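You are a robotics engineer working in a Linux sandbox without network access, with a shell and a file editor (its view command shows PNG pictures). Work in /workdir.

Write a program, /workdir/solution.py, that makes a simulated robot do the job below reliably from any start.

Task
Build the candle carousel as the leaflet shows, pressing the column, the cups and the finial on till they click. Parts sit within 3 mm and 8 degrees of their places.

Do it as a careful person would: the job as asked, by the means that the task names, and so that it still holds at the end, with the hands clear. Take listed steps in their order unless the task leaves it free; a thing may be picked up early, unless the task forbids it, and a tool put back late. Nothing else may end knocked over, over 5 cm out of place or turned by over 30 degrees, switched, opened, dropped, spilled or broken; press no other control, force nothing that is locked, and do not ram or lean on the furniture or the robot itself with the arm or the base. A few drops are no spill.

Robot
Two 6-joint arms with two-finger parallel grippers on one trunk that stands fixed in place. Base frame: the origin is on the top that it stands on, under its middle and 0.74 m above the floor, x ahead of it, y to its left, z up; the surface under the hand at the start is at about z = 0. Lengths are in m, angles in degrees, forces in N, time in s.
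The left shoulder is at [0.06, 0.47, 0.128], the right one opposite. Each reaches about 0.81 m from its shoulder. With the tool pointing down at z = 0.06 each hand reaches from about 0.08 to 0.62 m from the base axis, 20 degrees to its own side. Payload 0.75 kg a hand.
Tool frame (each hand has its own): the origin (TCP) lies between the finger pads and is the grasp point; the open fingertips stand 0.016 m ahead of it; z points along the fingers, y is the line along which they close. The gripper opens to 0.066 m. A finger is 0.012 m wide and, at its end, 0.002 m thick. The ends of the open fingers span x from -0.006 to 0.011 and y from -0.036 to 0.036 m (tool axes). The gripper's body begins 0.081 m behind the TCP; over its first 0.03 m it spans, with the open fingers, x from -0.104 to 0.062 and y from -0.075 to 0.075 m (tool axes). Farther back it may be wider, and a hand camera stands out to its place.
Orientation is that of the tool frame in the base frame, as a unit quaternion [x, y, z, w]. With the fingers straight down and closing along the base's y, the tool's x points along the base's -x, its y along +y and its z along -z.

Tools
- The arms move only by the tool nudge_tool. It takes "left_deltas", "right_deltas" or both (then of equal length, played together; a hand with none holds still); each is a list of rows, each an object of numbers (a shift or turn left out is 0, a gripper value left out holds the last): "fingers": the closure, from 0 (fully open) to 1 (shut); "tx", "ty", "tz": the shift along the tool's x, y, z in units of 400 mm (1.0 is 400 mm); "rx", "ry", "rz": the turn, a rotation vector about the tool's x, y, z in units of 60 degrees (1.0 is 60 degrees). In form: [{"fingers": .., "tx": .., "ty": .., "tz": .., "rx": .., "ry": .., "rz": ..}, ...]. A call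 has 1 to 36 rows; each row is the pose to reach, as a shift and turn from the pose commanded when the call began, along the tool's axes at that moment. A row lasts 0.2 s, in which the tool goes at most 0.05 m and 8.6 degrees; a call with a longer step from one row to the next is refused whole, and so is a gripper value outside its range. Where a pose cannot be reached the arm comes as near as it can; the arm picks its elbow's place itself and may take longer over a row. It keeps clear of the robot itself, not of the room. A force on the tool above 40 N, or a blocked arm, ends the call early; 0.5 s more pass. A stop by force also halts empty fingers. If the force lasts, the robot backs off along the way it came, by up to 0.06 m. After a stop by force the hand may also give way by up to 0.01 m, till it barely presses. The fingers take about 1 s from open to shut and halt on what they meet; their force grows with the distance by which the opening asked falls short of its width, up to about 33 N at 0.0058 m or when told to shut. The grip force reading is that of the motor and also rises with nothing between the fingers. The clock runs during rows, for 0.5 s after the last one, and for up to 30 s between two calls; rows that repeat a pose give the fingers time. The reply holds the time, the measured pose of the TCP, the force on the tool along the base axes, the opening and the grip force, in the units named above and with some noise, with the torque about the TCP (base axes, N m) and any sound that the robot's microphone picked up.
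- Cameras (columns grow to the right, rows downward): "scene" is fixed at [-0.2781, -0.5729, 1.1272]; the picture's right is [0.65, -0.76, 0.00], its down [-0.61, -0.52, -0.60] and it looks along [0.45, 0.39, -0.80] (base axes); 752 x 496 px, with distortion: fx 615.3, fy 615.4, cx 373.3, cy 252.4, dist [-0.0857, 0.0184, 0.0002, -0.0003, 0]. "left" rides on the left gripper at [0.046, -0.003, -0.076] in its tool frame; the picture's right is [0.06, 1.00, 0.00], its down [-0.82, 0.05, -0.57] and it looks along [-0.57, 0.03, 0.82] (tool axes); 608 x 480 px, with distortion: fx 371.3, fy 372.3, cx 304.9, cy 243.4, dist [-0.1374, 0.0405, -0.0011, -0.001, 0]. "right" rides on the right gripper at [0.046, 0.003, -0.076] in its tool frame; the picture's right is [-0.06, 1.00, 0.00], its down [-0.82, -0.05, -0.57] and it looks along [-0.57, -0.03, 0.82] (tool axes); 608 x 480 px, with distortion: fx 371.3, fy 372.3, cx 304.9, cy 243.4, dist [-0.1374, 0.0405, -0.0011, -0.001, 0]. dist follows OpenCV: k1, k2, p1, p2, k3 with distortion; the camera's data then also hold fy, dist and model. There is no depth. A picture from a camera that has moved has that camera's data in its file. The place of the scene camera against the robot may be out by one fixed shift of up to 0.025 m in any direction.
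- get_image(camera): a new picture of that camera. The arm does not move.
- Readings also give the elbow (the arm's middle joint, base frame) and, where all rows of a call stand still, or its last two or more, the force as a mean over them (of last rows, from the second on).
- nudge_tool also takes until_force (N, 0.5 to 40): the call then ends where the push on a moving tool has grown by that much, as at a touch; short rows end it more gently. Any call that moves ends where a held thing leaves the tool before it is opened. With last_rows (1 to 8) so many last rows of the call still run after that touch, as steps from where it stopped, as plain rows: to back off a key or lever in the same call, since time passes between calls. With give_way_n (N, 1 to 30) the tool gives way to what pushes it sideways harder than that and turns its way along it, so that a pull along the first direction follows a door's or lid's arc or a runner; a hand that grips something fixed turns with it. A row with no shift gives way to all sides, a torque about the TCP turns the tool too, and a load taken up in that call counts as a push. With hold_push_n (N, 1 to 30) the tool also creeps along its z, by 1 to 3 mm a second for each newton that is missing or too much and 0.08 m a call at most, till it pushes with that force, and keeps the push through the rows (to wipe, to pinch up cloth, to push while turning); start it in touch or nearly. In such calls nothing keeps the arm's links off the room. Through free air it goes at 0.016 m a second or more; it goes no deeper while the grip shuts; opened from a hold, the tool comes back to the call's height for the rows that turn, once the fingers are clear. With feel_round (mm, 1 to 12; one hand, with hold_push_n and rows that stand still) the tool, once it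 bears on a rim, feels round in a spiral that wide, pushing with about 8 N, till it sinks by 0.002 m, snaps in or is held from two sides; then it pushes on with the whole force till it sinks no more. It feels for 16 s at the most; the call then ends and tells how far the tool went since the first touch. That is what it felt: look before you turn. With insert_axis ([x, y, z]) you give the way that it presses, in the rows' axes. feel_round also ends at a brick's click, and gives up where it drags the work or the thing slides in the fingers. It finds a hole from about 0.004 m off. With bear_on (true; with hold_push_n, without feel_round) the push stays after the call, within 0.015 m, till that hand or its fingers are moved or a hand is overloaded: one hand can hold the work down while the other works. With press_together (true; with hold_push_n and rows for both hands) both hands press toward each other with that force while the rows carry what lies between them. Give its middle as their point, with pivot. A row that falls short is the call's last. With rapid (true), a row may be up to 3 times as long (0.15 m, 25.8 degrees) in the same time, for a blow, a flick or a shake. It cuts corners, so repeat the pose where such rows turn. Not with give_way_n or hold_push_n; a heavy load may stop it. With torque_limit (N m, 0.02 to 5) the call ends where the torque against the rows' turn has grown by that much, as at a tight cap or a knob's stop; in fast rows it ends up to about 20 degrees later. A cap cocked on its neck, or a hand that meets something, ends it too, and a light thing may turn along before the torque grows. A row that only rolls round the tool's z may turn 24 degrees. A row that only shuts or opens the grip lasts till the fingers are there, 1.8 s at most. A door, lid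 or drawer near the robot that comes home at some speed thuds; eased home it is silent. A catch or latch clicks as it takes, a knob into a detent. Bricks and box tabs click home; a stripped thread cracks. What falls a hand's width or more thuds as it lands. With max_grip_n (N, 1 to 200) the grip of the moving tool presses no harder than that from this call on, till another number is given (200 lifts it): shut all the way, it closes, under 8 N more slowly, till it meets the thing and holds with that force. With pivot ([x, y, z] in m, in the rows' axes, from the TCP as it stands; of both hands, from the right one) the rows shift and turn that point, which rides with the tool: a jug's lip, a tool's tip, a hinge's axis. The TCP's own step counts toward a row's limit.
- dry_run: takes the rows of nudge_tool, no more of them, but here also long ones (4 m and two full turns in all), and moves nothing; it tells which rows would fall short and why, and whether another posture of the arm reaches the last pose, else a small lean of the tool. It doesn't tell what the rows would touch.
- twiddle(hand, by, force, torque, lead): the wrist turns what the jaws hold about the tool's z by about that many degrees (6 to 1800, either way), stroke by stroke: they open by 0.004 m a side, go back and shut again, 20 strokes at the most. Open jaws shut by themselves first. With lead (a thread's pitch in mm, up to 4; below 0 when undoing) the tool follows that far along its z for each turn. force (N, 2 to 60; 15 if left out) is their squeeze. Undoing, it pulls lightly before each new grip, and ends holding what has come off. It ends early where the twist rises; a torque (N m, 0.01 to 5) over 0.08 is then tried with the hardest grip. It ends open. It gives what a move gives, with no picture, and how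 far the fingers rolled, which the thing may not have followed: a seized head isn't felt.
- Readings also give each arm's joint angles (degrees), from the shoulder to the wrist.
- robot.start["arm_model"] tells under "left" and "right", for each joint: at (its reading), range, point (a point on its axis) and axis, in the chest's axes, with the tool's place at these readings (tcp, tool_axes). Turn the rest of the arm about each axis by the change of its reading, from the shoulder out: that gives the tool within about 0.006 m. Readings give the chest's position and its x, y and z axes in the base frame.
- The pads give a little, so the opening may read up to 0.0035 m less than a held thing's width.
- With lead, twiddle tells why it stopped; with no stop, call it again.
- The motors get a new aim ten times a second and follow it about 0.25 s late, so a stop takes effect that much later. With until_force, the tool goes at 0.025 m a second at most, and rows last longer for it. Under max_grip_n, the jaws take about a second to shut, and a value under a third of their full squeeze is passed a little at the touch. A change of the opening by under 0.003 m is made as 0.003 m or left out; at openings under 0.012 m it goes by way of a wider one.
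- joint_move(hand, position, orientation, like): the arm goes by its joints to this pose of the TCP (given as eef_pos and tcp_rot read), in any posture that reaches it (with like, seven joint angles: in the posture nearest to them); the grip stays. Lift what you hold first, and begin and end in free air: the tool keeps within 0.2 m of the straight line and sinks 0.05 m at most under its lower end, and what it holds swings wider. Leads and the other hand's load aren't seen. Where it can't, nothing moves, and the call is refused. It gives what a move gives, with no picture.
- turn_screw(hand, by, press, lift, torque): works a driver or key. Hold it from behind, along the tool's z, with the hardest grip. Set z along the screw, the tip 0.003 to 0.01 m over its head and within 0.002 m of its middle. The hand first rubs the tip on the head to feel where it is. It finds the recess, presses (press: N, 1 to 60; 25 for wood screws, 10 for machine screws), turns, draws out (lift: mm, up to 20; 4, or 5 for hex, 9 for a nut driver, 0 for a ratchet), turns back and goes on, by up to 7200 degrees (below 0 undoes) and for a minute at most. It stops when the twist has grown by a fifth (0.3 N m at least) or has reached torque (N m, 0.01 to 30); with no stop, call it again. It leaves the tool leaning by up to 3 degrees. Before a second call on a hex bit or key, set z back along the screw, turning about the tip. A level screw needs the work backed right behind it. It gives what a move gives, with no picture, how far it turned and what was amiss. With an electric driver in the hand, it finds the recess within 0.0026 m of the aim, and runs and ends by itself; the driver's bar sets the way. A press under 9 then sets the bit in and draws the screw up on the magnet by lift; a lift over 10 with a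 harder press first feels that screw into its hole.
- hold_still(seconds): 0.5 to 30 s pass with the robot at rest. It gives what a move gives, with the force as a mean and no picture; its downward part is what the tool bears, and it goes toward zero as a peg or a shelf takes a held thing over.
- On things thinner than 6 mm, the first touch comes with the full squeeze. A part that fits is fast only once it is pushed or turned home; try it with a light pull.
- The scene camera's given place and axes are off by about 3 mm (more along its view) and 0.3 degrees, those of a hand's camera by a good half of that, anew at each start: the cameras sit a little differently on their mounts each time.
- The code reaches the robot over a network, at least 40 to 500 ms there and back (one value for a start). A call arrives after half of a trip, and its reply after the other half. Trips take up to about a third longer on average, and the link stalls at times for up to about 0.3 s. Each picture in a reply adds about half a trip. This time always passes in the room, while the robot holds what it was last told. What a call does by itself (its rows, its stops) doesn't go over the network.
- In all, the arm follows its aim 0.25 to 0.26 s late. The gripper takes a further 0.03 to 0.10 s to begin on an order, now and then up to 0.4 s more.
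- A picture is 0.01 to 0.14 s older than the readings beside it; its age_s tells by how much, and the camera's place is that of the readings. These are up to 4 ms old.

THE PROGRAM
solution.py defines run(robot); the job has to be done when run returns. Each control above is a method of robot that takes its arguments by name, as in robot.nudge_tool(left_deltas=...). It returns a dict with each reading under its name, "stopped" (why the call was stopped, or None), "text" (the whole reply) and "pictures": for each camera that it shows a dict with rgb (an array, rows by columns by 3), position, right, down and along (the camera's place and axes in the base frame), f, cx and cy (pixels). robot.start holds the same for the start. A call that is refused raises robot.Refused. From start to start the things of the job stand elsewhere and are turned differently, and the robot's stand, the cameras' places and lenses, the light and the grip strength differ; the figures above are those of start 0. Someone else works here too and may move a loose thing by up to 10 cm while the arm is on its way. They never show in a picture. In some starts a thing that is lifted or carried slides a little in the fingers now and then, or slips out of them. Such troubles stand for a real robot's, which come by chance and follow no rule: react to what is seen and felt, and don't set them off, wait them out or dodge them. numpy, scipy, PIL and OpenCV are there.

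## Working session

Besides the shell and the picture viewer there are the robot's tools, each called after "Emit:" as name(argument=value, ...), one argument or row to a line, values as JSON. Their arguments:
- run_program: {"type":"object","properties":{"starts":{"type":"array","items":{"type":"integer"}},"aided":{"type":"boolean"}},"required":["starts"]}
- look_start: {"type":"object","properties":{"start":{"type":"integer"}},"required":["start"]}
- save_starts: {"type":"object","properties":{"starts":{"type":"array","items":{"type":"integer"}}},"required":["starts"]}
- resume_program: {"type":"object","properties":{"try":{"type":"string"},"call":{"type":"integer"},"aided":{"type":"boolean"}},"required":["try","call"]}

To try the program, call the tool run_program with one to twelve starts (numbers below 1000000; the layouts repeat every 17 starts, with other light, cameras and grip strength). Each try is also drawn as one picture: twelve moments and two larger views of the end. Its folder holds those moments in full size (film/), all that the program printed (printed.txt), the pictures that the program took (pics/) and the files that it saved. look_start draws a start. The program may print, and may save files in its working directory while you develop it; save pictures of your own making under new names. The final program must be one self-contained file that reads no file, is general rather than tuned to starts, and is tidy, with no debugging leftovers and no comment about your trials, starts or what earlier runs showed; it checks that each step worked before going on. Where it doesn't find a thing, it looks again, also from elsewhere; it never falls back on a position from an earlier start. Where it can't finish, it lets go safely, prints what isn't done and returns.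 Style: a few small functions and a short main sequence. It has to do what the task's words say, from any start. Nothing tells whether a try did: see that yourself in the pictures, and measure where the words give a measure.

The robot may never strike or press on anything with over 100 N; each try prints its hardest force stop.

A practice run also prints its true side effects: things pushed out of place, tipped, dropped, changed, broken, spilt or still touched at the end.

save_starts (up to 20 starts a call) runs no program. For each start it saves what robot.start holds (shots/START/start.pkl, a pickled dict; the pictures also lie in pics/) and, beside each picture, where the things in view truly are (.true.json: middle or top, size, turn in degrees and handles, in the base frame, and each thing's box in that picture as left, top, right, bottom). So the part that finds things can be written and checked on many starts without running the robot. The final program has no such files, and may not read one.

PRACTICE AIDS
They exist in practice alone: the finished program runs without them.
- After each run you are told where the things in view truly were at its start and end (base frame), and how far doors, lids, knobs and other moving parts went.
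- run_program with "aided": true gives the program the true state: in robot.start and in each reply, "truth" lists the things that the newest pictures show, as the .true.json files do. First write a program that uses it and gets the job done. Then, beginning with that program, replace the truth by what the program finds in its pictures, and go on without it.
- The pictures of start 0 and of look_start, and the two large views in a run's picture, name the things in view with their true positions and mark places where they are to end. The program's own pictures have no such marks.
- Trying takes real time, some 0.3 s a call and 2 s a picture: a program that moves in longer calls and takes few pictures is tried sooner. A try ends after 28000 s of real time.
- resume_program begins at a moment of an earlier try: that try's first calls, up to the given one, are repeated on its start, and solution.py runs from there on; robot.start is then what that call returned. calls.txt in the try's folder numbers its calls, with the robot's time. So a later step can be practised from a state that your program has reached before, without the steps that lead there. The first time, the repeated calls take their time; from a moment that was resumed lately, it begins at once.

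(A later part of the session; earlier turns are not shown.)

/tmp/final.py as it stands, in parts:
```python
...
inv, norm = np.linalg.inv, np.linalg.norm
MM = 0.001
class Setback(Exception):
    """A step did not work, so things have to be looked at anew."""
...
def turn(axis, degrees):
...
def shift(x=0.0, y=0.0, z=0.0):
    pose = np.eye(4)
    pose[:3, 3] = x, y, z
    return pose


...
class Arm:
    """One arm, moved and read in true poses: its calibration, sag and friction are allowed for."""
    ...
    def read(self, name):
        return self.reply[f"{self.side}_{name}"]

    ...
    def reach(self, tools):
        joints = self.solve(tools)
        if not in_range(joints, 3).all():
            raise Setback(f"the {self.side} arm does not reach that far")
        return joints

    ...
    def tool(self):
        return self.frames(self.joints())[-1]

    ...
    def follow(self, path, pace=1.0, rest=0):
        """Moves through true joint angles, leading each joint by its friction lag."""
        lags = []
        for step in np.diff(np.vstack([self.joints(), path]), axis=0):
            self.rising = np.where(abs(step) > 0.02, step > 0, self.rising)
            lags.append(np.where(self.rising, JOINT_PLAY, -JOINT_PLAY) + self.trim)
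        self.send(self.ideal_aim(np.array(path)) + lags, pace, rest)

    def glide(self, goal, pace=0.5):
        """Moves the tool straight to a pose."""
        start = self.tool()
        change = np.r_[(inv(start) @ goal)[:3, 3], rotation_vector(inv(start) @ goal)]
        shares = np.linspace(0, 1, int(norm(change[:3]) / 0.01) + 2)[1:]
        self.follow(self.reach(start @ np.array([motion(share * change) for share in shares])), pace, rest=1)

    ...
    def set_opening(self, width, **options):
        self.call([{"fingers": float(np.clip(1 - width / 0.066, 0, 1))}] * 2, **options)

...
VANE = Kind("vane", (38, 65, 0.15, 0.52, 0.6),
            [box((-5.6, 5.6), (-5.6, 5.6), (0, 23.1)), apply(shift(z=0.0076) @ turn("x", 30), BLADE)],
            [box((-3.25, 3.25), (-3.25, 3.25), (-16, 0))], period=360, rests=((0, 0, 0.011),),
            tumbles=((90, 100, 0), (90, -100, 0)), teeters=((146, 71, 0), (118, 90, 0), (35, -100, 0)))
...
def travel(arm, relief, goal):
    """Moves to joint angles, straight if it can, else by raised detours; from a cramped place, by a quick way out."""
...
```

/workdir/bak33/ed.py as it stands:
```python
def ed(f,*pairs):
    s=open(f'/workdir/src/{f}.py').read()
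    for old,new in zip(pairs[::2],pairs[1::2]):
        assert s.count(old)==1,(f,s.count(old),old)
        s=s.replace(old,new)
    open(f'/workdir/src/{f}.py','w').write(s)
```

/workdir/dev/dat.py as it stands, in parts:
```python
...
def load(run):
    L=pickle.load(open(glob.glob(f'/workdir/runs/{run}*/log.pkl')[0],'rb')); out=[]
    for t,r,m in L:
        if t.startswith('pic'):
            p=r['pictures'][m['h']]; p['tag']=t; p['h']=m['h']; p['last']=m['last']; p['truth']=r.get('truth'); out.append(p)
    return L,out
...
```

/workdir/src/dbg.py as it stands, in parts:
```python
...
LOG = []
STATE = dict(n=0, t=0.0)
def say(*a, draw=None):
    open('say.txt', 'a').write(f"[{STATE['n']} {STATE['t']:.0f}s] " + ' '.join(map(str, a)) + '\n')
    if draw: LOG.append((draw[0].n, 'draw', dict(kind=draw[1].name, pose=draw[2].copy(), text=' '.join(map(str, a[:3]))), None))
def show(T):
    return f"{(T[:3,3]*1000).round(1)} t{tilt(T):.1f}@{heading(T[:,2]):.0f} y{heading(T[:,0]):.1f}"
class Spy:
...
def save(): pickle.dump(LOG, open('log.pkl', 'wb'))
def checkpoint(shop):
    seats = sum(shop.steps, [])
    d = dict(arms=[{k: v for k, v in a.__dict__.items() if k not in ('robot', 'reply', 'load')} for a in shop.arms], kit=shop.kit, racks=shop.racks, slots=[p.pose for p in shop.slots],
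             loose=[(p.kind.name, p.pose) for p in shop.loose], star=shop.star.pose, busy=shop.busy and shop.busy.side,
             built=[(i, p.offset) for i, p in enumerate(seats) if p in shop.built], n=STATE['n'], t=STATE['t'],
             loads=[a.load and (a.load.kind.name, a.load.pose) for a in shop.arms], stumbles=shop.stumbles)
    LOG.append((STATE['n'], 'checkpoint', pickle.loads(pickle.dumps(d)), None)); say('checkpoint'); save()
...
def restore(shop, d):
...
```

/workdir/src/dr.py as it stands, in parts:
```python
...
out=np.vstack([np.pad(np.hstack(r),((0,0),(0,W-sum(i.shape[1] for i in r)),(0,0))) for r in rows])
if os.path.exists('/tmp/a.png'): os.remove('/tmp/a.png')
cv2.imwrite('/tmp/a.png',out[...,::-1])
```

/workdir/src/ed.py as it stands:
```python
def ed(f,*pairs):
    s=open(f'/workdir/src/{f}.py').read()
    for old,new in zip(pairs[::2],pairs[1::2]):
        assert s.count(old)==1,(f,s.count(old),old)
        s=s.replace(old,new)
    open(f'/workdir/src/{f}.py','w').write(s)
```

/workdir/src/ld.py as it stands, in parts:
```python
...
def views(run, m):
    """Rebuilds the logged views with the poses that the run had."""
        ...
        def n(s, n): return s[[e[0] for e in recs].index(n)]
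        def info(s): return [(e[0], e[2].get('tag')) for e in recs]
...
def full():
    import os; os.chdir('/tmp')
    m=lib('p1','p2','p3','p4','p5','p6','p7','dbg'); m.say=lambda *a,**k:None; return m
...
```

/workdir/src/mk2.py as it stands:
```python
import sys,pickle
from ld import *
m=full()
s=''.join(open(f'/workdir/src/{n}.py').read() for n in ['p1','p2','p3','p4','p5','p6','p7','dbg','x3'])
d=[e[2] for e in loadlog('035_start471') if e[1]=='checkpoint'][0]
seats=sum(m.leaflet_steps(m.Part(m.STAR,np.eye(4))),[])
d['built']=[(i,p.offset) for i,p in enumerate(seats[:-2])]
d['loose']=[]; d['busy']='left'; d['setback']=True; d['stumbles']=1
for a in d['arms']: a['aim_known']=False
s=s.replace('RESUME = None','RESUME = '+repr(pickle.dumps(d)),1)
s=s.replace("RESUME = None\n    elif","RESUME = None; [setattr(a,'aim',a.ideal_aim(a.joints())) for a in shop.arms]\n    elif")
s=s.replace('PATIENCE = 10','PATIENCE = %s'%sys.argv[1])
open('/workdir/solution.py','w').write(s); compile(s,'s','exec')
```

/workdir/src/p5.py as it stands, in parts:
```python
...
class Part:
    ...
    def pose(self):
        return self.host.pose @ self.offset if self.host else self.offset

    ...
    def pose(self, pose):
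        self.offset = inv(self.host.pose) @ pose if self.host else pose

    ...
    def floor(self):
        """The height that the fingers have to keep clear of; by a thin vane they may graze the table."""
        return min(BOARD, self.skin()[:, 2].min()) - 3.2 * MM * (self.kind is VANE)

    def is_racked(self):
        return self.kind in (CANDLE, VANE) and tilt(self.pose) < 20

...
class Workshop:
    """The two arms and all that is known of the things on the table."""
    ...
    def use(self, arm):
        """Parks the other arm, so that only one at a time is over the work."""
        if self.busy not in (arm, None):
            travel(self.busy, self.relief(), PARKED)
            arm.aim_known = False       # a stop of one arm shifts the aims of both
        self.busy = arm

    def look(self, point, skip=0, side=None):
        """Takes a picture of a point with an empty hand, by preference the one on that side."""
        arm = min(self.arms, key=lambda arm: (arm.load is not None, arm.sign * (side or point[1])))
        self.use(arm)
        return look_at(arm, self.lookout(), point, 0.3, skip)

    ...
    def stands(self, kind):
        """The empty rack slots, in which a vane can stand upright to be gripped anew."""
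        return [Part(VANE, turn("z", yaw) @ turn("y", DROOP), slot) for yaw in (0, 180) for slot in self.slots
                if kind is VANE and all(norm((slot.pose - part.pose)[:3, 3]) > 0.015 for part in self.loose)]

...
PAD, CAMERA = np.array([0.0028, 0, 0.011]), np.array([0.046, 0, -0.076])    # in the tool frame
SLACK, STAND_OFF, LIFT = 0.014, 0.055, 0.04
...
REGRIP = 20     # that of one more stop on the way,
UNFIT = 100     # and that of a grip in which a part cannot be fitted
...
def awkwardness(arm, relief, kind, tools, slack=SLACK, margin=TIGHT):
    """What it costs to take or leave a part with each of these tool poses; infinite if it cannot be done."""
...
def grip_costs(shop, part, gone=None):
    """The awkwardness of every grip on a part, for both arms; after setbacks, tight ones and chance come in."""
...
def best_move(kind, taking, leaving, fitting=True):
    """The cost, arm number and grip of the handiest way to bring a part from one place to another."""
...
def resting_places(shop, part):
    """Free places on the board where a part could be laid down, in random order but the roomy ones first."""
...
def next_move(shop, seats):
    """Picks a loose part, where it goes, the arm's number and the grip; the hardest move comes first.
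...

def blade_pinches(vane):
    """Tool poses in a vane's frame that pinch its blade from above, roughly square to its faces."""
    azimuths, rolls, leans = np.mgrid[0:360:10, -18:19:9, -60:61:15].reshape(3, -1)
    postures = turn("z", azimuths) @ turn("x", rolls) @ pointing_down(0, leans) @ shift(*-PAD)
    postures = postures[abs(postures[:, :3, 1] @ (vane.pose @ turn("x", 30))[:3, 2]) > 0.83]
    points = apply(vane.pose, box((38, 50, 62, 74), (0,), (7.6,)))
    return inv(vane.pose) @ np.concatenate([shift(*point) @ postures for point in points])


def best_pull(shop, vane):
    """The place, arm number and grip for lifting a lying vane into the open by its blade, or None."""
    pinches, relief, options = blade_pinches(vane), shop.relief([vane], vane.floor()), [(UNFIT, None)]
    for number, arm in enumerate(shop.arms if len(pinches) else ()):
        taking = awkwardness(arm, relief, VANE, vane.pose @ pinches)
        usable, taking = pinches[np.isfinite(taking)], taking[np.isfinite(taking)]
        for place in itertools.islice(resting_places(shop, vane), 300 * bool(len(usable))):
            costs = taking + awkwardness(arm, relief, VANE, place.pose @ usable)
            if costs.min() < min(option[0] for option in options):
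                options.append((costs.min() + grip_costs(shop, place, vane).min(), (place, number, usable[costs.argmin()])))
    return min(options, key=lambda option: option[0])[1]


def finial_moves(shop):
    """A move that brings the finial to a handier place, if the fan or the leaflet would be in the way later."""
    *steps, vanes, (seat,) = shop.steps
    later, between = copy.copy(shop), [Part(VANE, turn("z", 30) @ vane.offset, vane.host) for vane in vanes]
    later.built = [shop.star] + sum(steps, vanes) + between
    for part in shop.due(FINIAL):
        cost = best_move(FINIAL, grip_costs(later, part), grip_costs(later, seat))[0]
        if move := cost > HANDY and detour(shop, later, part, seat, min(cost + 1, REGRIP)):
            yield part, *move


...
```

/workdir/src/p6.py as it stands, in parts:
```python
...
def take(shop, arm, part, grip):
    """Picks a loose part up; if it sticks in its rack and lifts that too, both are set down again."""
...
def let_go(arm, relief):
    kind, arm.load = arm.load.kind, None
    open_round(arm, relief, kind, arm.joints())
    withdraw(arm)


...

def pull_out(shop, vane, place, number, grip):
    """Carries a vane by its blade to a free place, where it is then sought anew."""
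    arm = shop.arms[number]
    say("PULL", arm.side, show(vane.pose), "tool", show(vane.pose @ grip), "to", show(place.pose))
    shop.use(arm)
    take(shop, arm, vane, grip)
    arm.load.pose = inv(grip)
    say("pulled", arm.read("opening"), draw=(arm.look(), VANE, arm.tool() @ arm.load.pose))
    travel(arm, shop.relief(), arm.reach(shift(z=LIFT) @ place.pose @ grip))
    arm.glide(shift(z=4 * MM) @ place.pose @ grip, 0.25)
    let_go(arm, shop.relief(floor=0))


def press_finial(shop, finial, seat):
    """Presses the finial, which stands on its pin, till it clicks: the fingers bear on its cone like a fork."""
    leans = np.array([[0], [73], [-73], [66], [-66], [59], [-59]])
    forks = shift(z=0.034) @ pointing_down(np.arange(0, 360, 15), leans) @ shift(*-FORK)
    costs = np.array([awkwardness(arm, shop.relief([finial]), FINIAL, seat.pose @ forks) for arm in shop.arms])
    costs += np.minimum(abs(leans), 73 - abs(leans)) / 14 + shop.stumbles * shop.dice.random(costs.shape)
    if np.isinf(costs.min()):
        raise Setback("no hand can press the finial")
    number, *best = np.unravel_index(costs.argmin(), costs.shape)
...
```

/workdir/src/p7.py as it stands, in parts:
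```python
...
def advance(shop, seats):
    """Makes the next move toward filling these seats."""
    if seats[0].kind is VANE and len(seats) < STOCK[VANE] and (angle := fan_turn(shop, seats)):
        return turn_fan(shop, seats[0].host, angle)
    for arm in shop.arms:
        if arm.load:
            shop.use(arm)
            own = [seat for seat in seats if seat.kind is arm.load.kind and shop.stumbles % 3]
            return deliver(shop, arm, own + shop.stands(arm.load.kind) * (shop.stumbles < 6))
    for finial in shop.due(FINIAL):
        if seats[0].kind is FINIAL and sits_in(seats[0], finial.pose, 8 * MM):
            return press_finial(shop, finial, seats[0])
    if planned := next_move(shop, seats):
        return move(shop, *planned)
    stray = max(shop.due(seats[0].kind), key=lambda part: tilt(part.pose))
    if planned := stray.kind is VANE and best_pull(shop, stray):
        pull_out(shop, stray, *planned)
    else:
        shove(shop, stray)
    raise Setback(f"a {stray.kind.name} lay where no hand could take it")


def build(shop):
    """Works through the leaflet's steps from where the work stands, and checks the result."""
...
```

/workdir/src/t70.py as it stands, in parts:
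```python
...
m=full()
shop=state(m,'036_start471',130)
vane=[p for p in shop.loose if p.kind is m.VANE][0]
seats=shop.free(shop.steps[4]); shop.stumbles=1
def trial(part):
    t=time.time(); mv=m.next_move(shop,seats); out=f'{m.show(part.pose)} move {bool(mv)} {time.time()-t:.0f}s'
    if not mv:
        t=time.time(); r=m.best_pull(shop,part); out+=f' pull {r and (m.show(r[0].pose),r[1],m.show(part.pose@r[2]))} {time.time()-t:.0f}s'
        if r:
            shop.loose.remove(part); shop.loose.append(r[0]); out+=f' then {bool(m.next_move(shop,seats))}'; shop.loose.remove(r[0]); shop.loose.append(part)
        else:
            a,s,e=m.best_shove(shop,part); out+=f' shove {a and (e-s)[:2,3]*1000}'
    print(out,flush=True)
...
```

```bash
cd /workdir/src; export OMP_NUM_THREADS=1; python - <<'E'
from ed import ed
s=open('/workdir/src/p5.py').read()
a,b=s.index('def best_pull'),s.index('def finial_moves')
s=s[:a]+'''def best_pull(shop, vane, seats):
    """The place, arm number and grip for lifting a lying vane into the open by its blade, or None."""
    pinches, relief, options = blade_pinches(vane), shop.relief([vane], vane.floor()), [(UNFIT, None)]
    leaving = np.min([grip_costs(shop, seat, vane) for seat in seats + shop.stands(VANE)], axis=0)
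    for number, arm in enumerate(shop.arms if len(pinches) else ()):
        taking = awkwardness(arm, relief, VANE, vane.pose @ pinches)
        usable, taking = pinches[np.isfinite(taking)], taking[np.isfinite(taking)]
        for place in itertools.islice(resting_places(shop, vane), 400 * bool(len(usable))):
            costs = taking + awkwardness(arm, relief, VANE, place.pose @ usable)
            if costs.min() < min(option[0] for option in options):
                onward = grip_costs(shop, place, vane)
                then = min(best_move(VANE, onward, leaving)[0], REGRIP + onward.min())
                options.append((costs.min() + then, (place, number, usable[costs.argmin()])))
    return min(options, key=lambda option: option[0])[1]


'''+s[b:]
open('/workdir/src/p5.py','w').write(s)
ed('p7','best_pull(shop, stray)','best_pull(shop, stray, seats)')
ed('t70','m.best_pull(shop,part)','m.best_pull(shop,part,seats)',"out+=f' then {bool(m.next_move(shop,seats))}'","n=m.next_move(shop,seats); out+=f' then {n and (m.show(n[1].pose),n[2])}'")
E
timeout 300 python t70.py 3; python mk2.py 8
```

```text
[407.1 102.9  20.3] t91.8@-70 y20.2 move True 13s
[460.4  32.8  18.5] t90.0@-35 y55.0 move False 0s pull ('[242.7 127.3  18.5] t90.0@1 y91.3', 0, '[496.8  74.   37.1] t165.0@-110 y-110.0') 3s then ('[ 302.2 -226.3   18.5] t90.0@-9 y80.9', np.int64(1))
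[475.9  21.9  18.5] t90.0@145 y55.0 move False 0s pull ('[355.9 170.7  18.5] t90.0@73 y-17.4', 0, '[492.2  59.8  36. ] t150.0@-110 y70.0') 3s then ('[408.2 373.7  40.7] t2.6@-180 y-179.7', np.int64(0))
[177.4 -37.5   6.5] t90.0@-158 y-67.6 move False 1s pull ('[ 309.3 -208.9   18.5] t90.0@-180 y-89.7', 1, '[186.6 -80.5  22.8] t135.0@110 y-70.0') 16s then ('[ 410.2 -226.8   40.7] t2.6@-180 y-180.0', np.int64(1))
[ 277.5 -143.4   18.5] t90.0@125 y34.5 move True 11s
[315.6 143.4  18.5] t90.0@115 y24.5 move False 0s pull ('[362.1 167.   18.5] t90.0@75 y-15.5', 0, '[383.  184.1  41.2] t165.0@-140 y-140.0') 6s then ('[408.2 373.7  40.7] t2.6@-180 y-179.7', np.int64(0))
```

Emit:
resume_program(
  try="034_start471",
  call=1030,
  aided=true,
)

```text
start 471: the program ran to its end; ended at 2434 s after 418 calls; force stops 0; side effects: none; picture: runs/037_start471/film.png
truly, at the start (base frame, m): star base middle [0.337, 0.008, 0.03], turned -90.0 degrees; carousel candle middle [0.303, 0.371, 0.059], turned -90.0 degrees; carousel candle middle [0.303, 0.327, 0.059], turned -90.0 degrees; carousel candle middle [0.303, 0.283, 0.059], turned -90.0 degrees; carousel candle middle [0.303, 0.239, 0.059], turned -90.0 degrees; carousel candle middle [0.303, 0.195, 0.059], turned -90.0 degrees; fan hub middle [0.468, -0.127, 0.033], turned -90.0 degrees; fan vane middle [0.443, 0.37, 0.041], turned 0.0 degrees; fan vane middle [0.443, 0.308, 0.041], turned 0.0 degrees; fan vane middle [0.443, 0.246, 0.041], turned 0.0 degrees; fan vane middle [0.443, -0.23, 0.041], turned 0.0 degrees; fan vane middle [0.443, -0.292, 0.04], turned 0.0 degrees; fan vane middle [0.443, -0.354, 0.041], turned 0.0 degrees; centre column middle [0.484, 0.172, 0.027], turned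 -110.0 degrees; candle cup middle [0.2, -0.333, 0.018], turned -102.0 degrees; candle cup middle [0.32, -0.184, 0.027], turned 95.0 degrees
truly, at the end (base frame, m): star base middle [0.337, 0.008, 0.03], turned -90.0 degrees; carousel candle middle [0.412, 0.009, 0.086], turned 19.0 degrees; carousel candle middle [0.26, -0.041, 0.086], turned 82.0 degrees; carousel candle middle [0.353, 0.089, 0.087], turned 60.0 degrees; carousel candle middle [0.26, 0.056, 0.086], turned 108.0 degrees; carousel candle middle [0.354, -0.072, 0.086], turned -145.0 degrees; fan hub middle [0.328, 0.008, 0.207], turned -23.0 degrees; fan vane middle [0.393, -0.02, 0.205], turned -23.0 degrees; fan vane middle [0.319, 0.078, 0.209], turned 97.0 degrees; fan vane middle [0.336, -0.063, 0.202], turned -83.0 degrees; fan vane middle [0.385, 0.05, 0.208], turned 37.0 degrees; fan vane middle [0.271, -0.035, 0.203], turned -143.0 degrees; fan vane middle [0.262, 0.036, 0.206], turned 157.0 degrees; centre column middle [0.328, 0.008, 0.124], turned 41.0 degrees; candle cup middle [0.412, 0.008, 0.049], turned 168.0 degrees; candle cup middle [0.354, -0.072, 0.049], turned -103.0 degrees
Setback: a vane lay where no hand could take it
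Setback: a vane is not where it was
Setback: a vane lay where no hand could take it
Setback: the left arm does not reach that far
Setback: a finial is not where it was
The carousel is built.
```

```bash
cd /workdir/runs/037_start471; grep -E "PULL|pulled|SHOVE|SETBACK|MOVE|NOTE|refit|search|touch|detour" say.txt | cut -c1-190
```

```text
[124 1656s] search [0.5 0.2 0. ] 0 [] 
[127 1665s] search [0.5 0.2 0. ] 3 [] 
[127 1665s] detour inf 101.0 0
[127 1665s] PULL left [423.7  75.6  19.3] t90.6@-53 y37.3 tool [487.4 116.   45. ] t180.0@62 y-120.0 to [240.4 256.2  18.5] t90.0@-2 y88.1
[131 1694s] refit vane 1.00 [-0.7 -0.4  0.7] [423.   75.3  20. ] t90.3@-53 y36.8
[134 1698s] refit vane 1.00 [ 0.2  0.3 -1.3] [423.2  75.5  18.7] t90.6@-53 y36.8
[139 1704s] pulled 0.0009
[143 1713s] SETBACK a vane lay where no hand could take it
[158 1745s] search [0.2 0.3 0. ] 0 [] ['[263.1 252.7   9.9] t65.5@14 y110.1']
[160 1749s] search [0.2 0.3 0. ] 3 [] ['[262.7 255.9  21.3] t64.3@16 y110.2']
[160 1749s] detour 35.82755420884549 101.0 120
[160 1749s] MOVE vane left from [262.7 255.9  21.3] t64.3@16 y110.2 to [ 245.  -206.    18.5] t90.0@-80 y10.3 False lean 120
[164 1770s] refit vane 0.49 [0.9 1.1 4.6] [263.6 257.   25.9] t62.9@18 y110.6
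[164 1770s] SETBACK a vane is not where it was
[184 1820s] search [0.2 0.2 0. ] 0 ['vane'] []
[187 1826s] search [0.2 0.2 0. ] 3 ['vane'] []
[189 1829s] search [0.2 0.2 0. ] 0 ['vane'] []
[191 1832s] search [0.2 0.3 0. ] 0 ['vane'] []
[193 1836s] search [0.2 0.1 0. ] 0 ['vane'] []
[195 1840s] search [0.4 0.2 0. ] 0 ['vane'] []
[197 1842s] search [0.4 0.3 0. ] 0 ['vane'] []
[199 1846s] search [0.4 0.1 0. ] 0 ['vane'] []
[204 1857s] search [ 0.2 -0.1  0. ] 0 ['vane'] []
[206 1860s] search [ 0.4 -0.1  0. ] 0 ['vane'] []
[208 1865s] search [ 0.2 -0.2  0. ] 0 ['vane'] []
[210 1869s] search [ 0.4 -0.2  0. ] 0 ['vane'] []
[213 1874s] search [ 0.2 -0.3  0. ] 0 ['vane'] []
[215 1878s] search [ 0.4 -0.3  0. ] 0 ['vane'] []
[217 1882s] search [ 0.2 -0.4  0. ] 0 ['vane'] []
[220 1888s] search [ 0.4 -0.4  0. ] 0 ['vane'] []
[225 1899s] search [0.3 0.3 0. ] 1 [] ['[264.4 257.6  26.2] t49.5@15 y107.4']
[225 1899s] detour inf 101.0 120
[225 1899s] PULL left [264.4 257.6  26.2] t49.5@15 y107.4 tool [255.2 302.2  44.1] t145.5@112 y-29.9 to [ 304.6 -173.5   18.5] t90.0@172 y-97.7
[229 1931s] refit vane 0.78 [ 0.4 -0.9 -0.4] [264.8 256.8  25.9] t49.1@15 y107.4
[232 1934s] refit vane 0.82 [ 0.1 -0.1 -0.5] [264.9 256.7  25.3] t49.6@15 y107.6
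[238 1942s] pulled 0.0009
[244 1963s] SETBACK a vane lay where no hand could take it
[260 2003s] search [ 0.3 -0.2  0. ] 0 [] ['[ 281.4 -180.5   16. ] t90.6@-150 y-60.3']
[262 2008s] search [ 0.3 -0.2  0. ] 3 [] ['[ 281.3 -180.3   17.3] t90.5@-150 y-60.3']
[262 2008s] detour 4.359249507718463 101.0 120
[262 2008s] MOVE vane right from [ 281.3 -180.3   17.3] t90.5@-150 y-60.3 to [ 410.4 -289.    40.7] t2.6@180 y180.0 True lean 60
[266 2036s] refit vane 0.99 [ 0.4 -0.7  1. ] [ 281.7 -181.    18.3] t90.2@-150 y-60.0
[269 2040s] refit vane 0.89 [-0.9 -0.2  1.9] [ 280.9 -181.2   20.2] t90.2@-150 y-60.1
[297 2074s] touch vane True [-0.1 -0.3]
[299 2078s] MOVE vane right from [ 409.2 -291.    40.5] t2.6@-180 y-179.8 to [338.3 -18.9 205.9] t0.4@-5 y-81.5 True lean 30
[304 2090s] refit vane 0.95 [-1.3 -0.8  0.2] [ 407.9 -291.8   40.7] t3.7@171 y-178.4
[307 2093s] refit vane 0.90 [-0.  -0.3 -0.4] [ 407.9 -292.1   40.3] t3.4@172 y-178.6
[339 2130s] touch vane True [0.  0.8]
[343 2136s] MOVE finial left from [491.  179.9  14.6] t0.5@-171 y-170.7 to [334.7  11.3 220.4] t2.5@-82 y6.2 True lean 30
[348 2147s] refit finial 1.00 [-0.9 -0.2 -0.2] [490.1 179.7  14.3] t0.3@-13 y-170.5
[351 2150s] refit finial 0.99 [ 0.4 -0.1 -0.5] [490.5 179.7  13.8] t0.6@-18 y-11.9
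[362 2165s] SETBACK the left arm does not reach that far
[394 2220s] refit finial 0.10 [-5.2  0.6 -0.8] [452.  149.2  11.2] t0.4@4 y0.1
[394 2220s] SETBACK a finial is not where it was
[411 2255s] search [0.5 0.2 0. ] 0 [] 
[414 2263s] search [0.5 0.2 0. ] 3 [] 
[414 2263s] detour 3.2259653898088163 101.0 120
[414 2263s] MOVE finial left from [459.8 152.3  29. ] t106.8@-2 y177.9 to [490.2 198.2  20.8] t82.6@-155 y-155.2 False lean 105
[417 2284s] refit finial 1.00 [-0.1  0.3  1.2] [459.7 152.6  30.3] t106.6@-2 y176.6
[420 2287s] refit finial 1.00 [ 0.2 -0.   0.4] [459.9 152.5  30.7] t107.0@-2 y178.3
[442 2317s] refit finial 1.00 [-1.5  0.3  2.5] [488.7 198.5  23.3] t82.9@-155 y-152.4
[442 2317s] MOVE finial left from [488.7 198.5  23.3] t82.9@-155 y-155.4 to [333.8  10.6 220.9] t2.6@-84 y6.1 True lean -60
[446 2326s] refit finial 1.00 [-1.4 -0.4  0.4] [487.3 198.1  23.7] t84.8@-155 y-152.4
[449 2330s] refit finial 1.00 [ 0.2  0.2 -0.3] [487.5 198.3  23.4] t85.0@-156 y-144.1
[476 2363s] touch finial True [-0.  -0.2]
[485 2379s] refit finial 0.99 [ 0.5 -0.3  2.1] [334.2  10.  222. ] t1.8@-90 y6.4
[502 2400s] NOTE nudge_tool  ['heard: snap']
```

```bash
cd /workdir/src; export OMP_NUM_THREADS=1; cat dr.py; sed -n '/^\[343 /,/^\[395 /p' /workdir/runs/037_start471/say.txt | grep -v -E "examine|confirm" | cut -c1-170 | head -60; ls /workdir/runs/037_start471/pics | grep png | sort -n | head -60 | tr '\n' ' '; python - <<'E'
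from ld import *
m=full(); V=views('037_start471',m); ns=[n for n,_ in V.info()]; print(ns)
t=[cv2.putText(cv2.resize(V.n(n).rgb[...,::-1].copy(),(410,320),interpolation=cv2.INTER_AREA),str(n),(4,20),0,0.7,(0,255,255),2) for n in (131,134,139,158,164,229,238,260)]
cv2.imwrite('/tmp/a.png',np.vstack([np.hstack(t[i:i+4]) for i in range(0,8,4)]))
E
```

```text
"""dr.py run n1 n2 ... : zoomed overlays of the fits logged for these pictures (suffix f = full picture)"""
from ld import *
import os
m=lib('p1','p2','p3')
K={k.name:k for k in vars(m).values() if isinstance(k,m.Kind)}
ims=[];run=None
for a in sys.argv[1:]:
    if '_' in a: run=a; L=loadlog(run); V=views(run,m); continue
    full=a.endswith('f'); n=int(a.rstrip('f')); v=V.n(n)
    D=[e[2] for e in L if e[1]=='draw' and e[0]==n]
    if full or not D:
        im=v.rgb.copy()
        for d in D: overlay(m,v,K[d['kind']],d['pose'],im)
        out=[(cv2.resize(im,(410,320),interpolation=cv2.INTER_AREA),'')]
    else:
        out=[]
        for d in D:
            k=K[d['kind']]; c=m.apply(d['pose'],[k.middle])[0]; half=np.linalg.norm(k.corners-k.middle,axis=1).max()*1.25
            out.append((zoom(m,v,[(k,d['pose'])],c,half,320),d['text']))
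    for im,t in out:
        im=np.ascontiguousarray(im); cv2.putText(im,f"{run[-7:]} {n} {t}"[:46],(3,12),0,0.4,(0,255,255),1,cv2.LINE_AA); ims.append(im)
rows=[[]]
for im in ims:
    if sum(i.shape[1] for i in rows[-1])+im.shape[1]>1290: rows.append([])
    rows[-1].append(im)
W=max(sum(i.shape[1] for i in r) for r in rows)
out=np.vstack([np.pad(np.hstack(r),((0,0),(0,W-sum(i.shape[1] for i in r)),(0,0))) for r in rows])
if os.path.exists('/tmp/a.png'): os.remove('/tmp/a.png')
cv2.imwrite('/tmp/a.png',out[...,::-1])
[343 2136s] host hub 0.77 0.41 [ 0.5  1.2 -0.3] [334.5  12.8 186.5] t2.5@-82 y6.2 1
[343 2136s] checkpoint
[343 2136s] MOVE finial left from [491.  179.9  14.6] t0.5@-171 y-170.7 to [334.7  11.3 220.4] t2.5@-82 y6.2 True lean 30
[348 2147s] refit finial 1.00 [-0.9 -0.2 -0.2] [490.1 179.7  14.3] t0.3@-13 y-170.5
[351 2150s] refit finial 0.99 [ 0.4 -0.1 -0.5] [490.5 179.7  13.8] t0.6@-18 y-11.9
[356 2156s] grasp err [-1.  -0.   0.3] [0.2, -0.2, 0.1] [ 40.7  24.3  96.8 -29.7  36.7  55.7]
[359 2159s] hold finial 0.99 1 open 0.02 [-0.1  0.3 -0.3] [-0.4 -0.4  0.2]
[359 2159s] to [334.7  11.3 220.4] t2.5@-82 y6.2 True
[362 2165s] hold finial 0.29 40 open 0.02 [-6.7  0.3  6.3] [ -0.4 -25.8   0.3]
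[362 2165s] host hub 0.87 0.49 [-0.1 -1.  -0.4] [334.4  11.9 186.1] t2.4@-82 y6.1 1
[362 2165s] SETBACK the left arm does not reach that far
[362 2165s] checkpoint
[373 2187s] host star base 0.84 0.47 [-0.  -0.4 -1. ] [334.2  11.6  11.9] t0.1@-48 y0.4 1
[373 2187s] host hub 0.83 0.73 [-0.3  0.5  1.5] [333.9  12.  186.6] t2.5@-86 y6.1 1
[373 2187s] checkpoint
[376 2195s] hold finial 0.36 40 open 0.02 [-0.9  0.2 -0.2] [-0.2 -2.   0. ]
[376 2195s] to [457.2 148.7  12. ] t0.0@0 y0.0 False
[380 2203s] hold finial 0.42 40 open 0.02 [ 0.2  0.1 -0.3] [-0.6  1.3  0. ]
[381 2206s]   down 2.5 0 [-0.7 -0.1  9.5] [1.6, 0.0, 1.0]
[382 2207s]   down 5.0 0 [-0.3 -0.7  7.6] [0.1, -0.1, 1.1]
[383 2208s]   down 7.5 0 [-0.2 -0.7  6.3] [0.9, -1.4, 1.0]
[384 2209s]   down 10.0 0 [ 0.1 -0.8  3.4] [0.1, -0.1, 1.1]
[385 2210s]   down 10.0 0 [0.9 0.8 3.2] [0.6, -1.0, 0.5]
[386 2211s]   down 10.0 0 [0.8 0.9 3.1] [0.7, -0.2, 4.5]
[387 2212s]   down 10.0 0 [0.8 0.9 3.1] [1.5, 0.4, 3.8]
[388 2213s]   down 10.0 0 [0.8 0.9 3.1] [0.9, -0.3, 4.8]
[389 2214s]   down 12.5 0 [0.8 0.9 3.1] [-0.1, 1.2, 6.8]
[389 2214s] end [0.8 0.9 3.1] 6.8 False
[394 2220s] refit finial 0.10 [-5.2  0.6 -0.8] [452.  149.2  11.2] t0.4@4 y0.1
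[394 2220s] SETBACK a finial is not where it was
[394 2220s] checkpoint
[405 2241s] host star base 0.85 0.58 [-0.5 -0.1  0.4] [333.7  11.5  12.3] t0.1@-28 y0.3 1
[405 2241s] host hub 0.82 0.72 [ 0.2  0.2 -0.1] [333.7  12.2 186.9] t2.6@-84 y6.1 1
[411 2255s] search [0.5 0.2 0. ] 0 [] 
[414 2263s] search [0.5 0.2 0. ] 3 [] 
[414 2263s] checkpoint
[414 2263s] detour 3.2259653898088163 101.0 120
[414 2263s] MOVE finial left from [459.8 152.3  29. ] t106.8@-2 y177.9 to [490.2 198.2  20.8] t82.6@-155 y-155.2 False lean 105
[417 2284s] refit finial 1.00 [-0.1  0.3  1.2] [459.7 152.6  30.3] t106.6@-2 y176.6
[420 2287s] refit finial 1.00 [ 0.2 -0.   0.4] [459.9 152.5  30.7] t107.0@-2 y178.3
[423 2291s] grasp err [-0.3  0.  -0.7] [-0.2, -0.2, 0.5] [36.8 41.  62.8  1.  76.9 34.1]
[426 2294s] hold finial 0.99 1 open 0.0202 [ 0.   0.3 -0.1] [ 0.2 -0.1  0.7]
[426 2294s] to [490.2 198.2  20.8] t82.6@-155 y-155.2 False
[430 2303s] hold finial 0.97 1 open 0.0202 [-0.1  0.3  0.1] [0.2 0.1 0.6]
[431 2304s]   down 2.5 0 [-0.9 -0.  11.3] [-1.4, 1.0, -0.3]
[432 2305s]   down 5.0 0 [-0.1 -0.5  8.7] [0.1, -0.4, 0.8]
[433 2306s]   down 7.5 0 [-0.1 -0.5  6. ] [0.1, -0.5, 2.1]
[434 2307s]   down 10.0 0 [ 0.2 -0.8  4.3] [1.3, 0.5, 0.3]
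[435 2308s]   down 10.0 0 [-0.1 -0.6  3.8] [1.2, -0.7, 1.2]
[436 2309s]   down 12.5 0 [-0.4 -0.3  2.4] [1.4, -0.6, 4.5]
[437 2310s]   down 15.0 0 [-0.4 -0.3  2.3] [-0.4, 0.5, 6.9]
[437 2310s] end [-0.4 -0.3  2.3] 6.9 False
[442 2317s] refit finial 1.00 [-1.5  0.3  2.5] [488.7 198.5  23.3] t82.9@-155 y-152.4
[442 2317s] checkpoint
[442 2317s] MOVE finial left from [488.7 198.5  23.3] t82.9@-155 y-155.4 to [333.8  10.6 220.9] t2.6@-84 y6.1 True lean -60
[446 2326s] refit finial 1.00 [-1.4 -0.4  0.4] [487.3 198.1  23.7] t84.8@-155 y-152.4
[449 2330s] refit finial 1.00 [ 0.2  0.2 -0.3] [487.5 198.3  23.4] t85.0@-156 y-144.1
[455 2337s] grasp err [-0.3  0.3 -0.4] [-0.3, -0.7, 0.2] [ 43.8  28.1  90.1 -29.9  54.9  84.4]
[458 2340s] hold finial 1.00 1 open 0.0202 [0.5 0.2 0.2] [-0.1  0.6 -0.1]
[458 2340s] to [333.8  10.6 220.9] t2.6@-84 y6.1 True
1095_left.png 1103_left.png 1110_right.png 1117_left.png 1120_left.png 1125_left.png 1128_left.png 1133_left.png 1142_left.png 1147_right.png 1152_left.png 1154_left.png 1158_left.png 1165_left.png 1173_right.png 1179_left.png 1182_left.png 1184_left.png 1186_left.png 1188_left.png 1190_left.png 1192_left.png 1194_left.png 1199_right.png 1201_right.png 1203_right.png 1205_right.png 1208_right.png 1211_right.png 1213_right.png 1216_right.png 1221_left.png 1225_left.png 1228_left.png 1234_left.png 1248_left.png 1254_right.png 1257_right.png 1259_right.png 1263_right.png 1266_right.png 1273_right.png 1276_right.png 1279_right.png 1302_right.png 1305_right.png 1313_right.png 1314_right.png 1317_right.png 1320_right.png 1341_right.png 1346_left.png 1349_left.png 1357_left.png 1360_left.png 1368_right.png 1371_right.png 1374_left.png 1379_left.png 1393_left.png [110, 117, 124, 127, 131, 134, 139, 148, 153, 158, 160, 164, 170, 178, 184, 187, 189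, 191, 193, 195, 197, 199, 204, 206, 208, 210, 213, 215, 217, 220, 225, 229, 232, 238, 251, 257, 260, 262, 266, 269, 276, 279, 282, 304, 307, 315, 316, 319, 322, 343, 348, 351, 359, 362, 370, 373, 376, 380, 394, 400, 405, 411, 414, 417, 420, 426, 430, 442, 446, 449, 458, 461, 464, 485, 507, 513]
```

View /tmp/a.png

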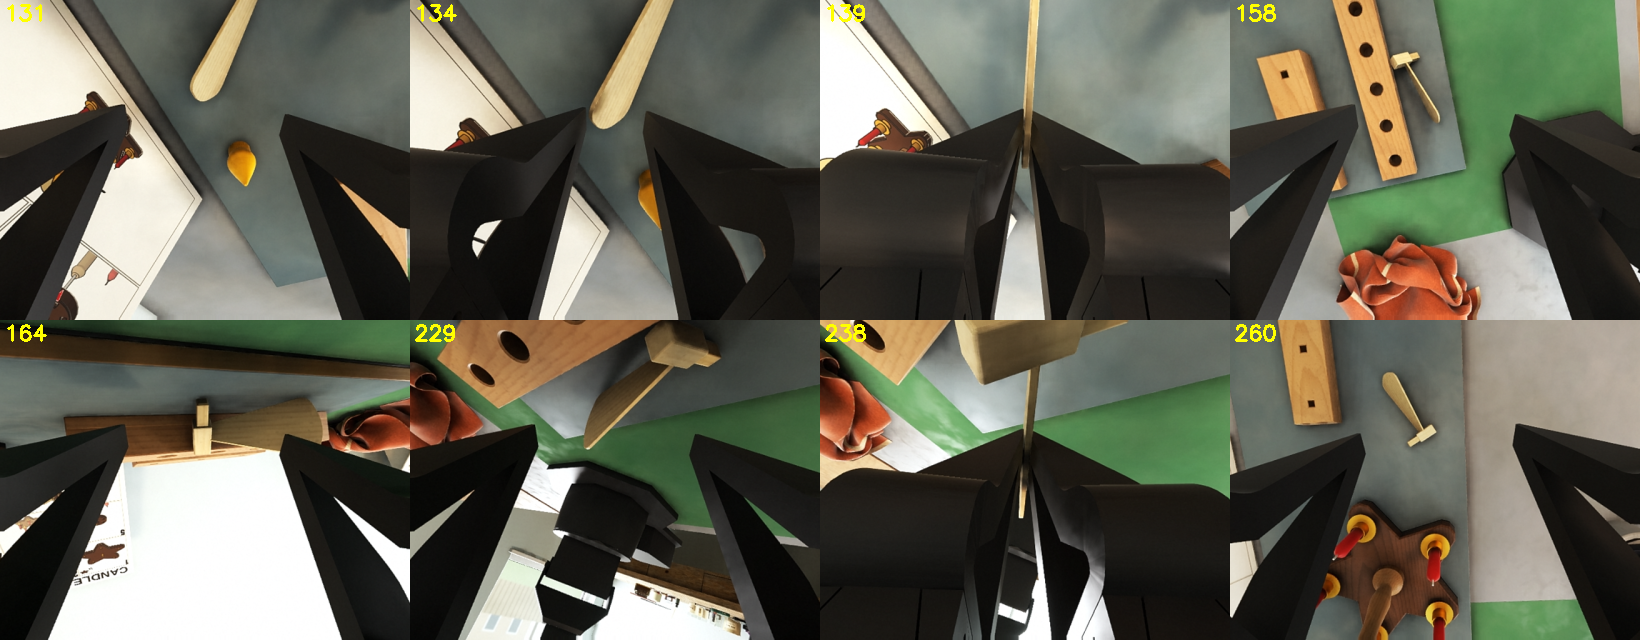

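```bash
cd /workdir/src; export OMP_NUM_THREADS=1; python - <<'E'
from ed import ed
s=open('/workdir/src/p5.py').read()
a,b=s.index('def blade_pinches'),s.index('def finial_moves')
s=s[:a]+'''def blade_pinches(rolls, yaws):
    """Tool poses in a vane's frame that pinch its blade, by hold and approach, then by these turns askew."""
    holds = np.array([shift(x * MM, 0, 0.0076) @ turn("x", 30) for x in (38, 50, 62, 74)])
    squares = turn("z", np.r_[-60:61:15, 120:241:15]) @ turn("x", [[90], [-90]]) @ shift(*-PAD)
    skews = turn("x", rolls) @ turn("y", yaws)
    return (holds[:, None, None] @ skews @ squares.reshape(-1, 1, 4, 4)).reshape(-1, len(skews), 4, 4)


def best_pull(shop, vane, seats):
    """How to lift a lying vane into the open by its blade, or None.

    Gives the arm, its grip, the vane's pose in the hand once the pads have squared it, and the last tool pose."""
    rolls, yaws = np.mgrid[-30:31:15, -20:21:10].reshape(2, -1)
    pinches, relief, least, best = blade_pinches(rolls, yaws), shop.relief([vane], vane.floor()), UNFIT, None
    leaving = np.min([grip_costs(shop, seat, vane) for seat in seats + shop.stands(VANE)], axis=0)
    for arm in shop.arms:
        taking = awkwardness(arm, relief, VANE, vane.pose @ pinches) + abs(yaws) / 20
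        usable, taking = pinches[np.isfinite(taking).any(1)], taking[np.isfinite(taking).any(1)]
        for place in itertools.islice(resting_places(shop, vane), 300 * bool(len(usable))):
            ends = shift(z=8 * MM) @ place.pose @ usable[:, yaws == 0]
            costs = taking.min(1, keepdims=True) + awkwardness(arm, relief, VANE, ends)
            hold, roll = np.unravel_index(costs.argmin(), costs.shape)
            if costs.min() < least:
                onward = grip_costs(shop, place, vane)
                cost = costs.min() + min(best_move(VANE, onward, leaving)[0], REGRIP + onward.min())
                if cost < least:
                    grip, held = usable[hold, taking[hold].argmin()], inv(usable[hold, len(yaws) // 2])
                    least, best = cost, (arm, grip, held, ends[hold, roll])
    return best


'''+s[b:]
open('/workdir/src/p5.py','w').write(s)
s=open('/workdir/src/p6.py').read()
a,b=s.index('def pull_out'),s.index('def press_finial')
s=s[:a]+'''def pull_out(shop, vane, arm, grip, held, end):
    """Carries a vane by its blade to a free place, where it is then sought anew."""
    say("PULL", arm.side, show(vane.pose), "tool", show(vane.pose @ grip), "to", show(end @ held))
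    shop.use(arm)
    take(shop, arm, vane, grip)
    arm.load.pose = held
    say("pulled", arm.read("opening"), draw=(arm.look(), VANE, arm.tool() @ arm.load.pose))
    travel(arm, shop.relief(), arm.reach(shift(z=LIFT) @ end))
    arm.glide(end, 0.25)
    say("laid", arm.read("opening"), arm.read("wrist_force"), draw=(arm.look(), VANE, arm.tool() @ arm.load.pose))
    let_go(arm, shop.relief(floor=0))


'''+s[b:]
open('/workdir/src/p6.py','w').write(s)
s=open('/workdir/src/t70.py').read()
a,b=s.index("        t=time.time(); r=m.best_pull"),s.index("        else:")
s=s[:a]+'''        t=time.time(); r=m.best_pull(shop,part,seats); out+=f' pull {r and (r[0].side,m.show(part.pose@r[1]),m.show(r[3]@r[2]))} {time.time()-t:.0f}s'
        if r: pass
'''+s[b:]
open('/workdir/src/t70.py','w').write(s)
E
timeout 500 python t70.py 26 | grep -v "move True"
cat > x11.py <<'E'
RESUME = None
_take_stock, _next_move, _advance = take_stock, next_move, advance
LEFT = dict(drop=1, pulls=3)
class Enough(Exception): pass
def take_stock(shop):
    global RESUME
    if RESUME: restore(shop, pickle.loads(RESUME)); RESUME = None
    elif shop.built: checkpoint(shop); LOG[-1][2]['setback'] = True
    if not STATE.pop('skip', False): _take_stock(shop); checkpoint(shop)
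def advance(shop, seats):
    if seats[0].kind is not VANE: raise Enough
    _advance(shop, seats)
def next_move(shop, seats):
    lying = [p for p in shop.loose if p.kind is VANE and not p.is_racked()]
    if lying and LEFT['pulls']:
        LEFT['pulls'] -= 1
        return None
    if LEFT['drop']:
        LEFT['drop'] = 0
        part, place, number, grip = _next_move(shop, seats)
        arm = shop.arms[number]; shop.use(arm); take(shop, arm, part, grip)
        goal = arm.reach(shift(z=LIFT) @ place.pose @ grip)
        arm.follow = lambda path, **k: Arm.follow(arm, path[:max(1, int(SHARE * len(path)))])
        try: travel(arm, shop.relief(), goal)
        finally: del arm.follow
        say('DROP', show(arm.tool() @ arm.load.pose)); arm.set_opening(0.025)
        raise Setback('dropped')
    return _next_move(shop, seats)
SHARE = 0.7
def run(robot):
    try:
        robot = Spy(robot); shop, troubles = Workshop(robot), (Setback, robot.Refused)
        try:
            while shop.stumbles < 9:
                try: take_stock(shop); build(shop); break
                except troubles as trouble: say('SETBACK', trouble); print(trouble); shop.stumbles += 1
            print('GIVEN UP')
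        except Enough: print('vanes done')
    except Exception: say(traceback.format_exc()[-900:]); print('CRASH')
    finally: save()
E
python mk2.py 8
```

```text
[460.4  32.8  18.5] t90.0@-35 y55.0 move False 1s pull ('left', '[490.6  65.   34.4] t159.8@-110 y-115.8', '[437.1 173.8  24.6] t75.2@76 y168.9') 4s
[475.9  21.9  18.5] t90.0@145 y55.0 move False 0s pull ('left', '[493.6  62.9  34.4] t159.8@-110 y-115.8', '[486.2 351.5  30.2] t119.5@-15 y-99.3') 4s
[177.4 -37.5   6.5] t90.0@-158 y-67.6 move False 1s pull ('right', '[ 201.4 -115.7   26.7] t145.0@112 y112.4', '[ 338.7 -169.6   22.7] t60.5@163 y-101.7') 18s
[315.6 143.4  18.5] t90.0@115 y24.5 move False 1s pull ('left', '[360.2 173.1  37.9] t174.6@-127 y-145.8', '[427.6 107.3  30.2] t119.5@92 y7.9') 4s
[537.3  -4.5  18.5] t90.0@-110 y159.8 move False 0s pull None 2s shove None
[194.2 130.4   6.5] t90.0@-37 y-126.8 move False 10s pull ('right', '[157.7  69.   30.5] t175.0@53 y-126.8', '[ 415.6 -130.1   30.2] t119.5@-68 y-152.4') 16s
[513.5  95.1  18.5] t90.0@-12 y-101.6 move False 10s pull ('right', '[505.   15.6  40.6] t130.0@78 y-101.6', '[ 344.6 -164.7   30.2] t119.5@-103 y172.9') 8s
[220.7 165.3   6.5] t90.0@-103 y166.9 move False 11s pull ('left', '[167.4 169.9  25.9] t175.0@-13 y-13.1', '[423.  124.   30.2] t119.5@68 y-15.9') 7s
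[470.7 108.6  18.5] t90.0@-94 y-4.2 move False 12s pull None 4s shove [ -6.4 -38.5]
[227.  -21.   18.5] t90.0@178 y87.5 move False 1s pull None 2s shove None
[512.8 142.6  18.5] t90.0@-42 y-132.4 move False 13s pull ('left', '[480.4  95.9  39.6] t170.0@-132 y-132.4', '[490.7 248.1  30.2] t119.5@-169 y106.3') 5s
```

Emit:
resume_program(
  try="034_start471",
  call=1030,
  aided=true,
)

```text
start 471: the program ran to its end; ended at 2096 s after 276 calls; force stops 0; side effects: none; picture: runs/038_start471/film.png
truly, at the start (base frame, m): star base middle [0.337, 0.008, 0.03], turned -90.0 degrees; carousel candle middle [0.303, 0.371, 0.059], turned -90.0 degrees; carousel candle middle [0.303, 0.327, 0.059], turned -90.0 degrees; carousel candle middle [0.303, 0.283, 0.059], turned -90.0 degrees; carousel candle middle [0.303, 0.239, 0.059], turned -90.0 degrees; carousel candle middle [0.303, 0.195, 0.059], turned -90.0 degrees; fan hub middle [0.468, -0.127, 0.033], turned -90.0 degrees; fan vane middle [0.443, 0.37, 0.041], turned 0.0 degrees; fan vane middle [0.443, 0.308, 0.041], turned 0.0 degrees; fan vane middle [0.443, 0.246, 0.041], turned 0.0 degrees; fan vane middle [0.443, -0.23, 0.041], turned 0.0 degrees; fan vane middle [0.443, -0.292, 0.04], turned 0.0 degrees; fan vane middle [0.443, -0.354, 0.041], turned 0.0 degrees; centre column middle [0.484, 0.172, 0.027], turned -110.0 degrees; candle cup middle [0.2, -0.333, 0.018], turned -102.0 degrees; candle cup middle [0.32, -0.184, 0.027], turned 95.0 degrees
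truly, at the end (base frame, m): star base middle [0.337, 0.008, 0.03], turned -90.0 degrees; carousel candle middle [0.412, 0.009, 0.086], turned 19.0 degrees; carousel candle middle [0.26, -0.041, 0.086], turned 82.0 degrees; carousel candle middle [0.353, 0.089, 0.087], turned 60.0 degrees; carousel candle middle [0.26, 0.057, 0.086], turned 108.0 degrees; carousel candle middle [0.354, -0.072, 0.086], turned -145.0 degrees; fan hub middle [0.328, 0.008, 0.207], turned -23.0 degrees; fan vane middle [0.393, -0.02, 0.207], turned -23.0 degrees; fan vane middle [0.319, 0.078, 0.207], turned 97.0 degrees; fan vane middle [0.337, -0.063, 0.204], turned -82.0 degrees; fan vane middle [0.384, 0.051, 0.208], turned 37.0 degrees; fan vane middle [0.271, -0.036, 0.203], turned -143.0 degrees; fan vane middle [0.262, 0.035, 0.205], turned 157.0 degrees; centre column middle [0.328, 0.008, 0.124], turned 41.0 degrees; candle cup middle [0.412, 0.008, 0.049], turned 168.0 degrees; candle cup middle [0.354, -0.072, 0.049], turned -103.0 degrees
Setback: a vane lay where no hand could take it
The carousel is built.
```

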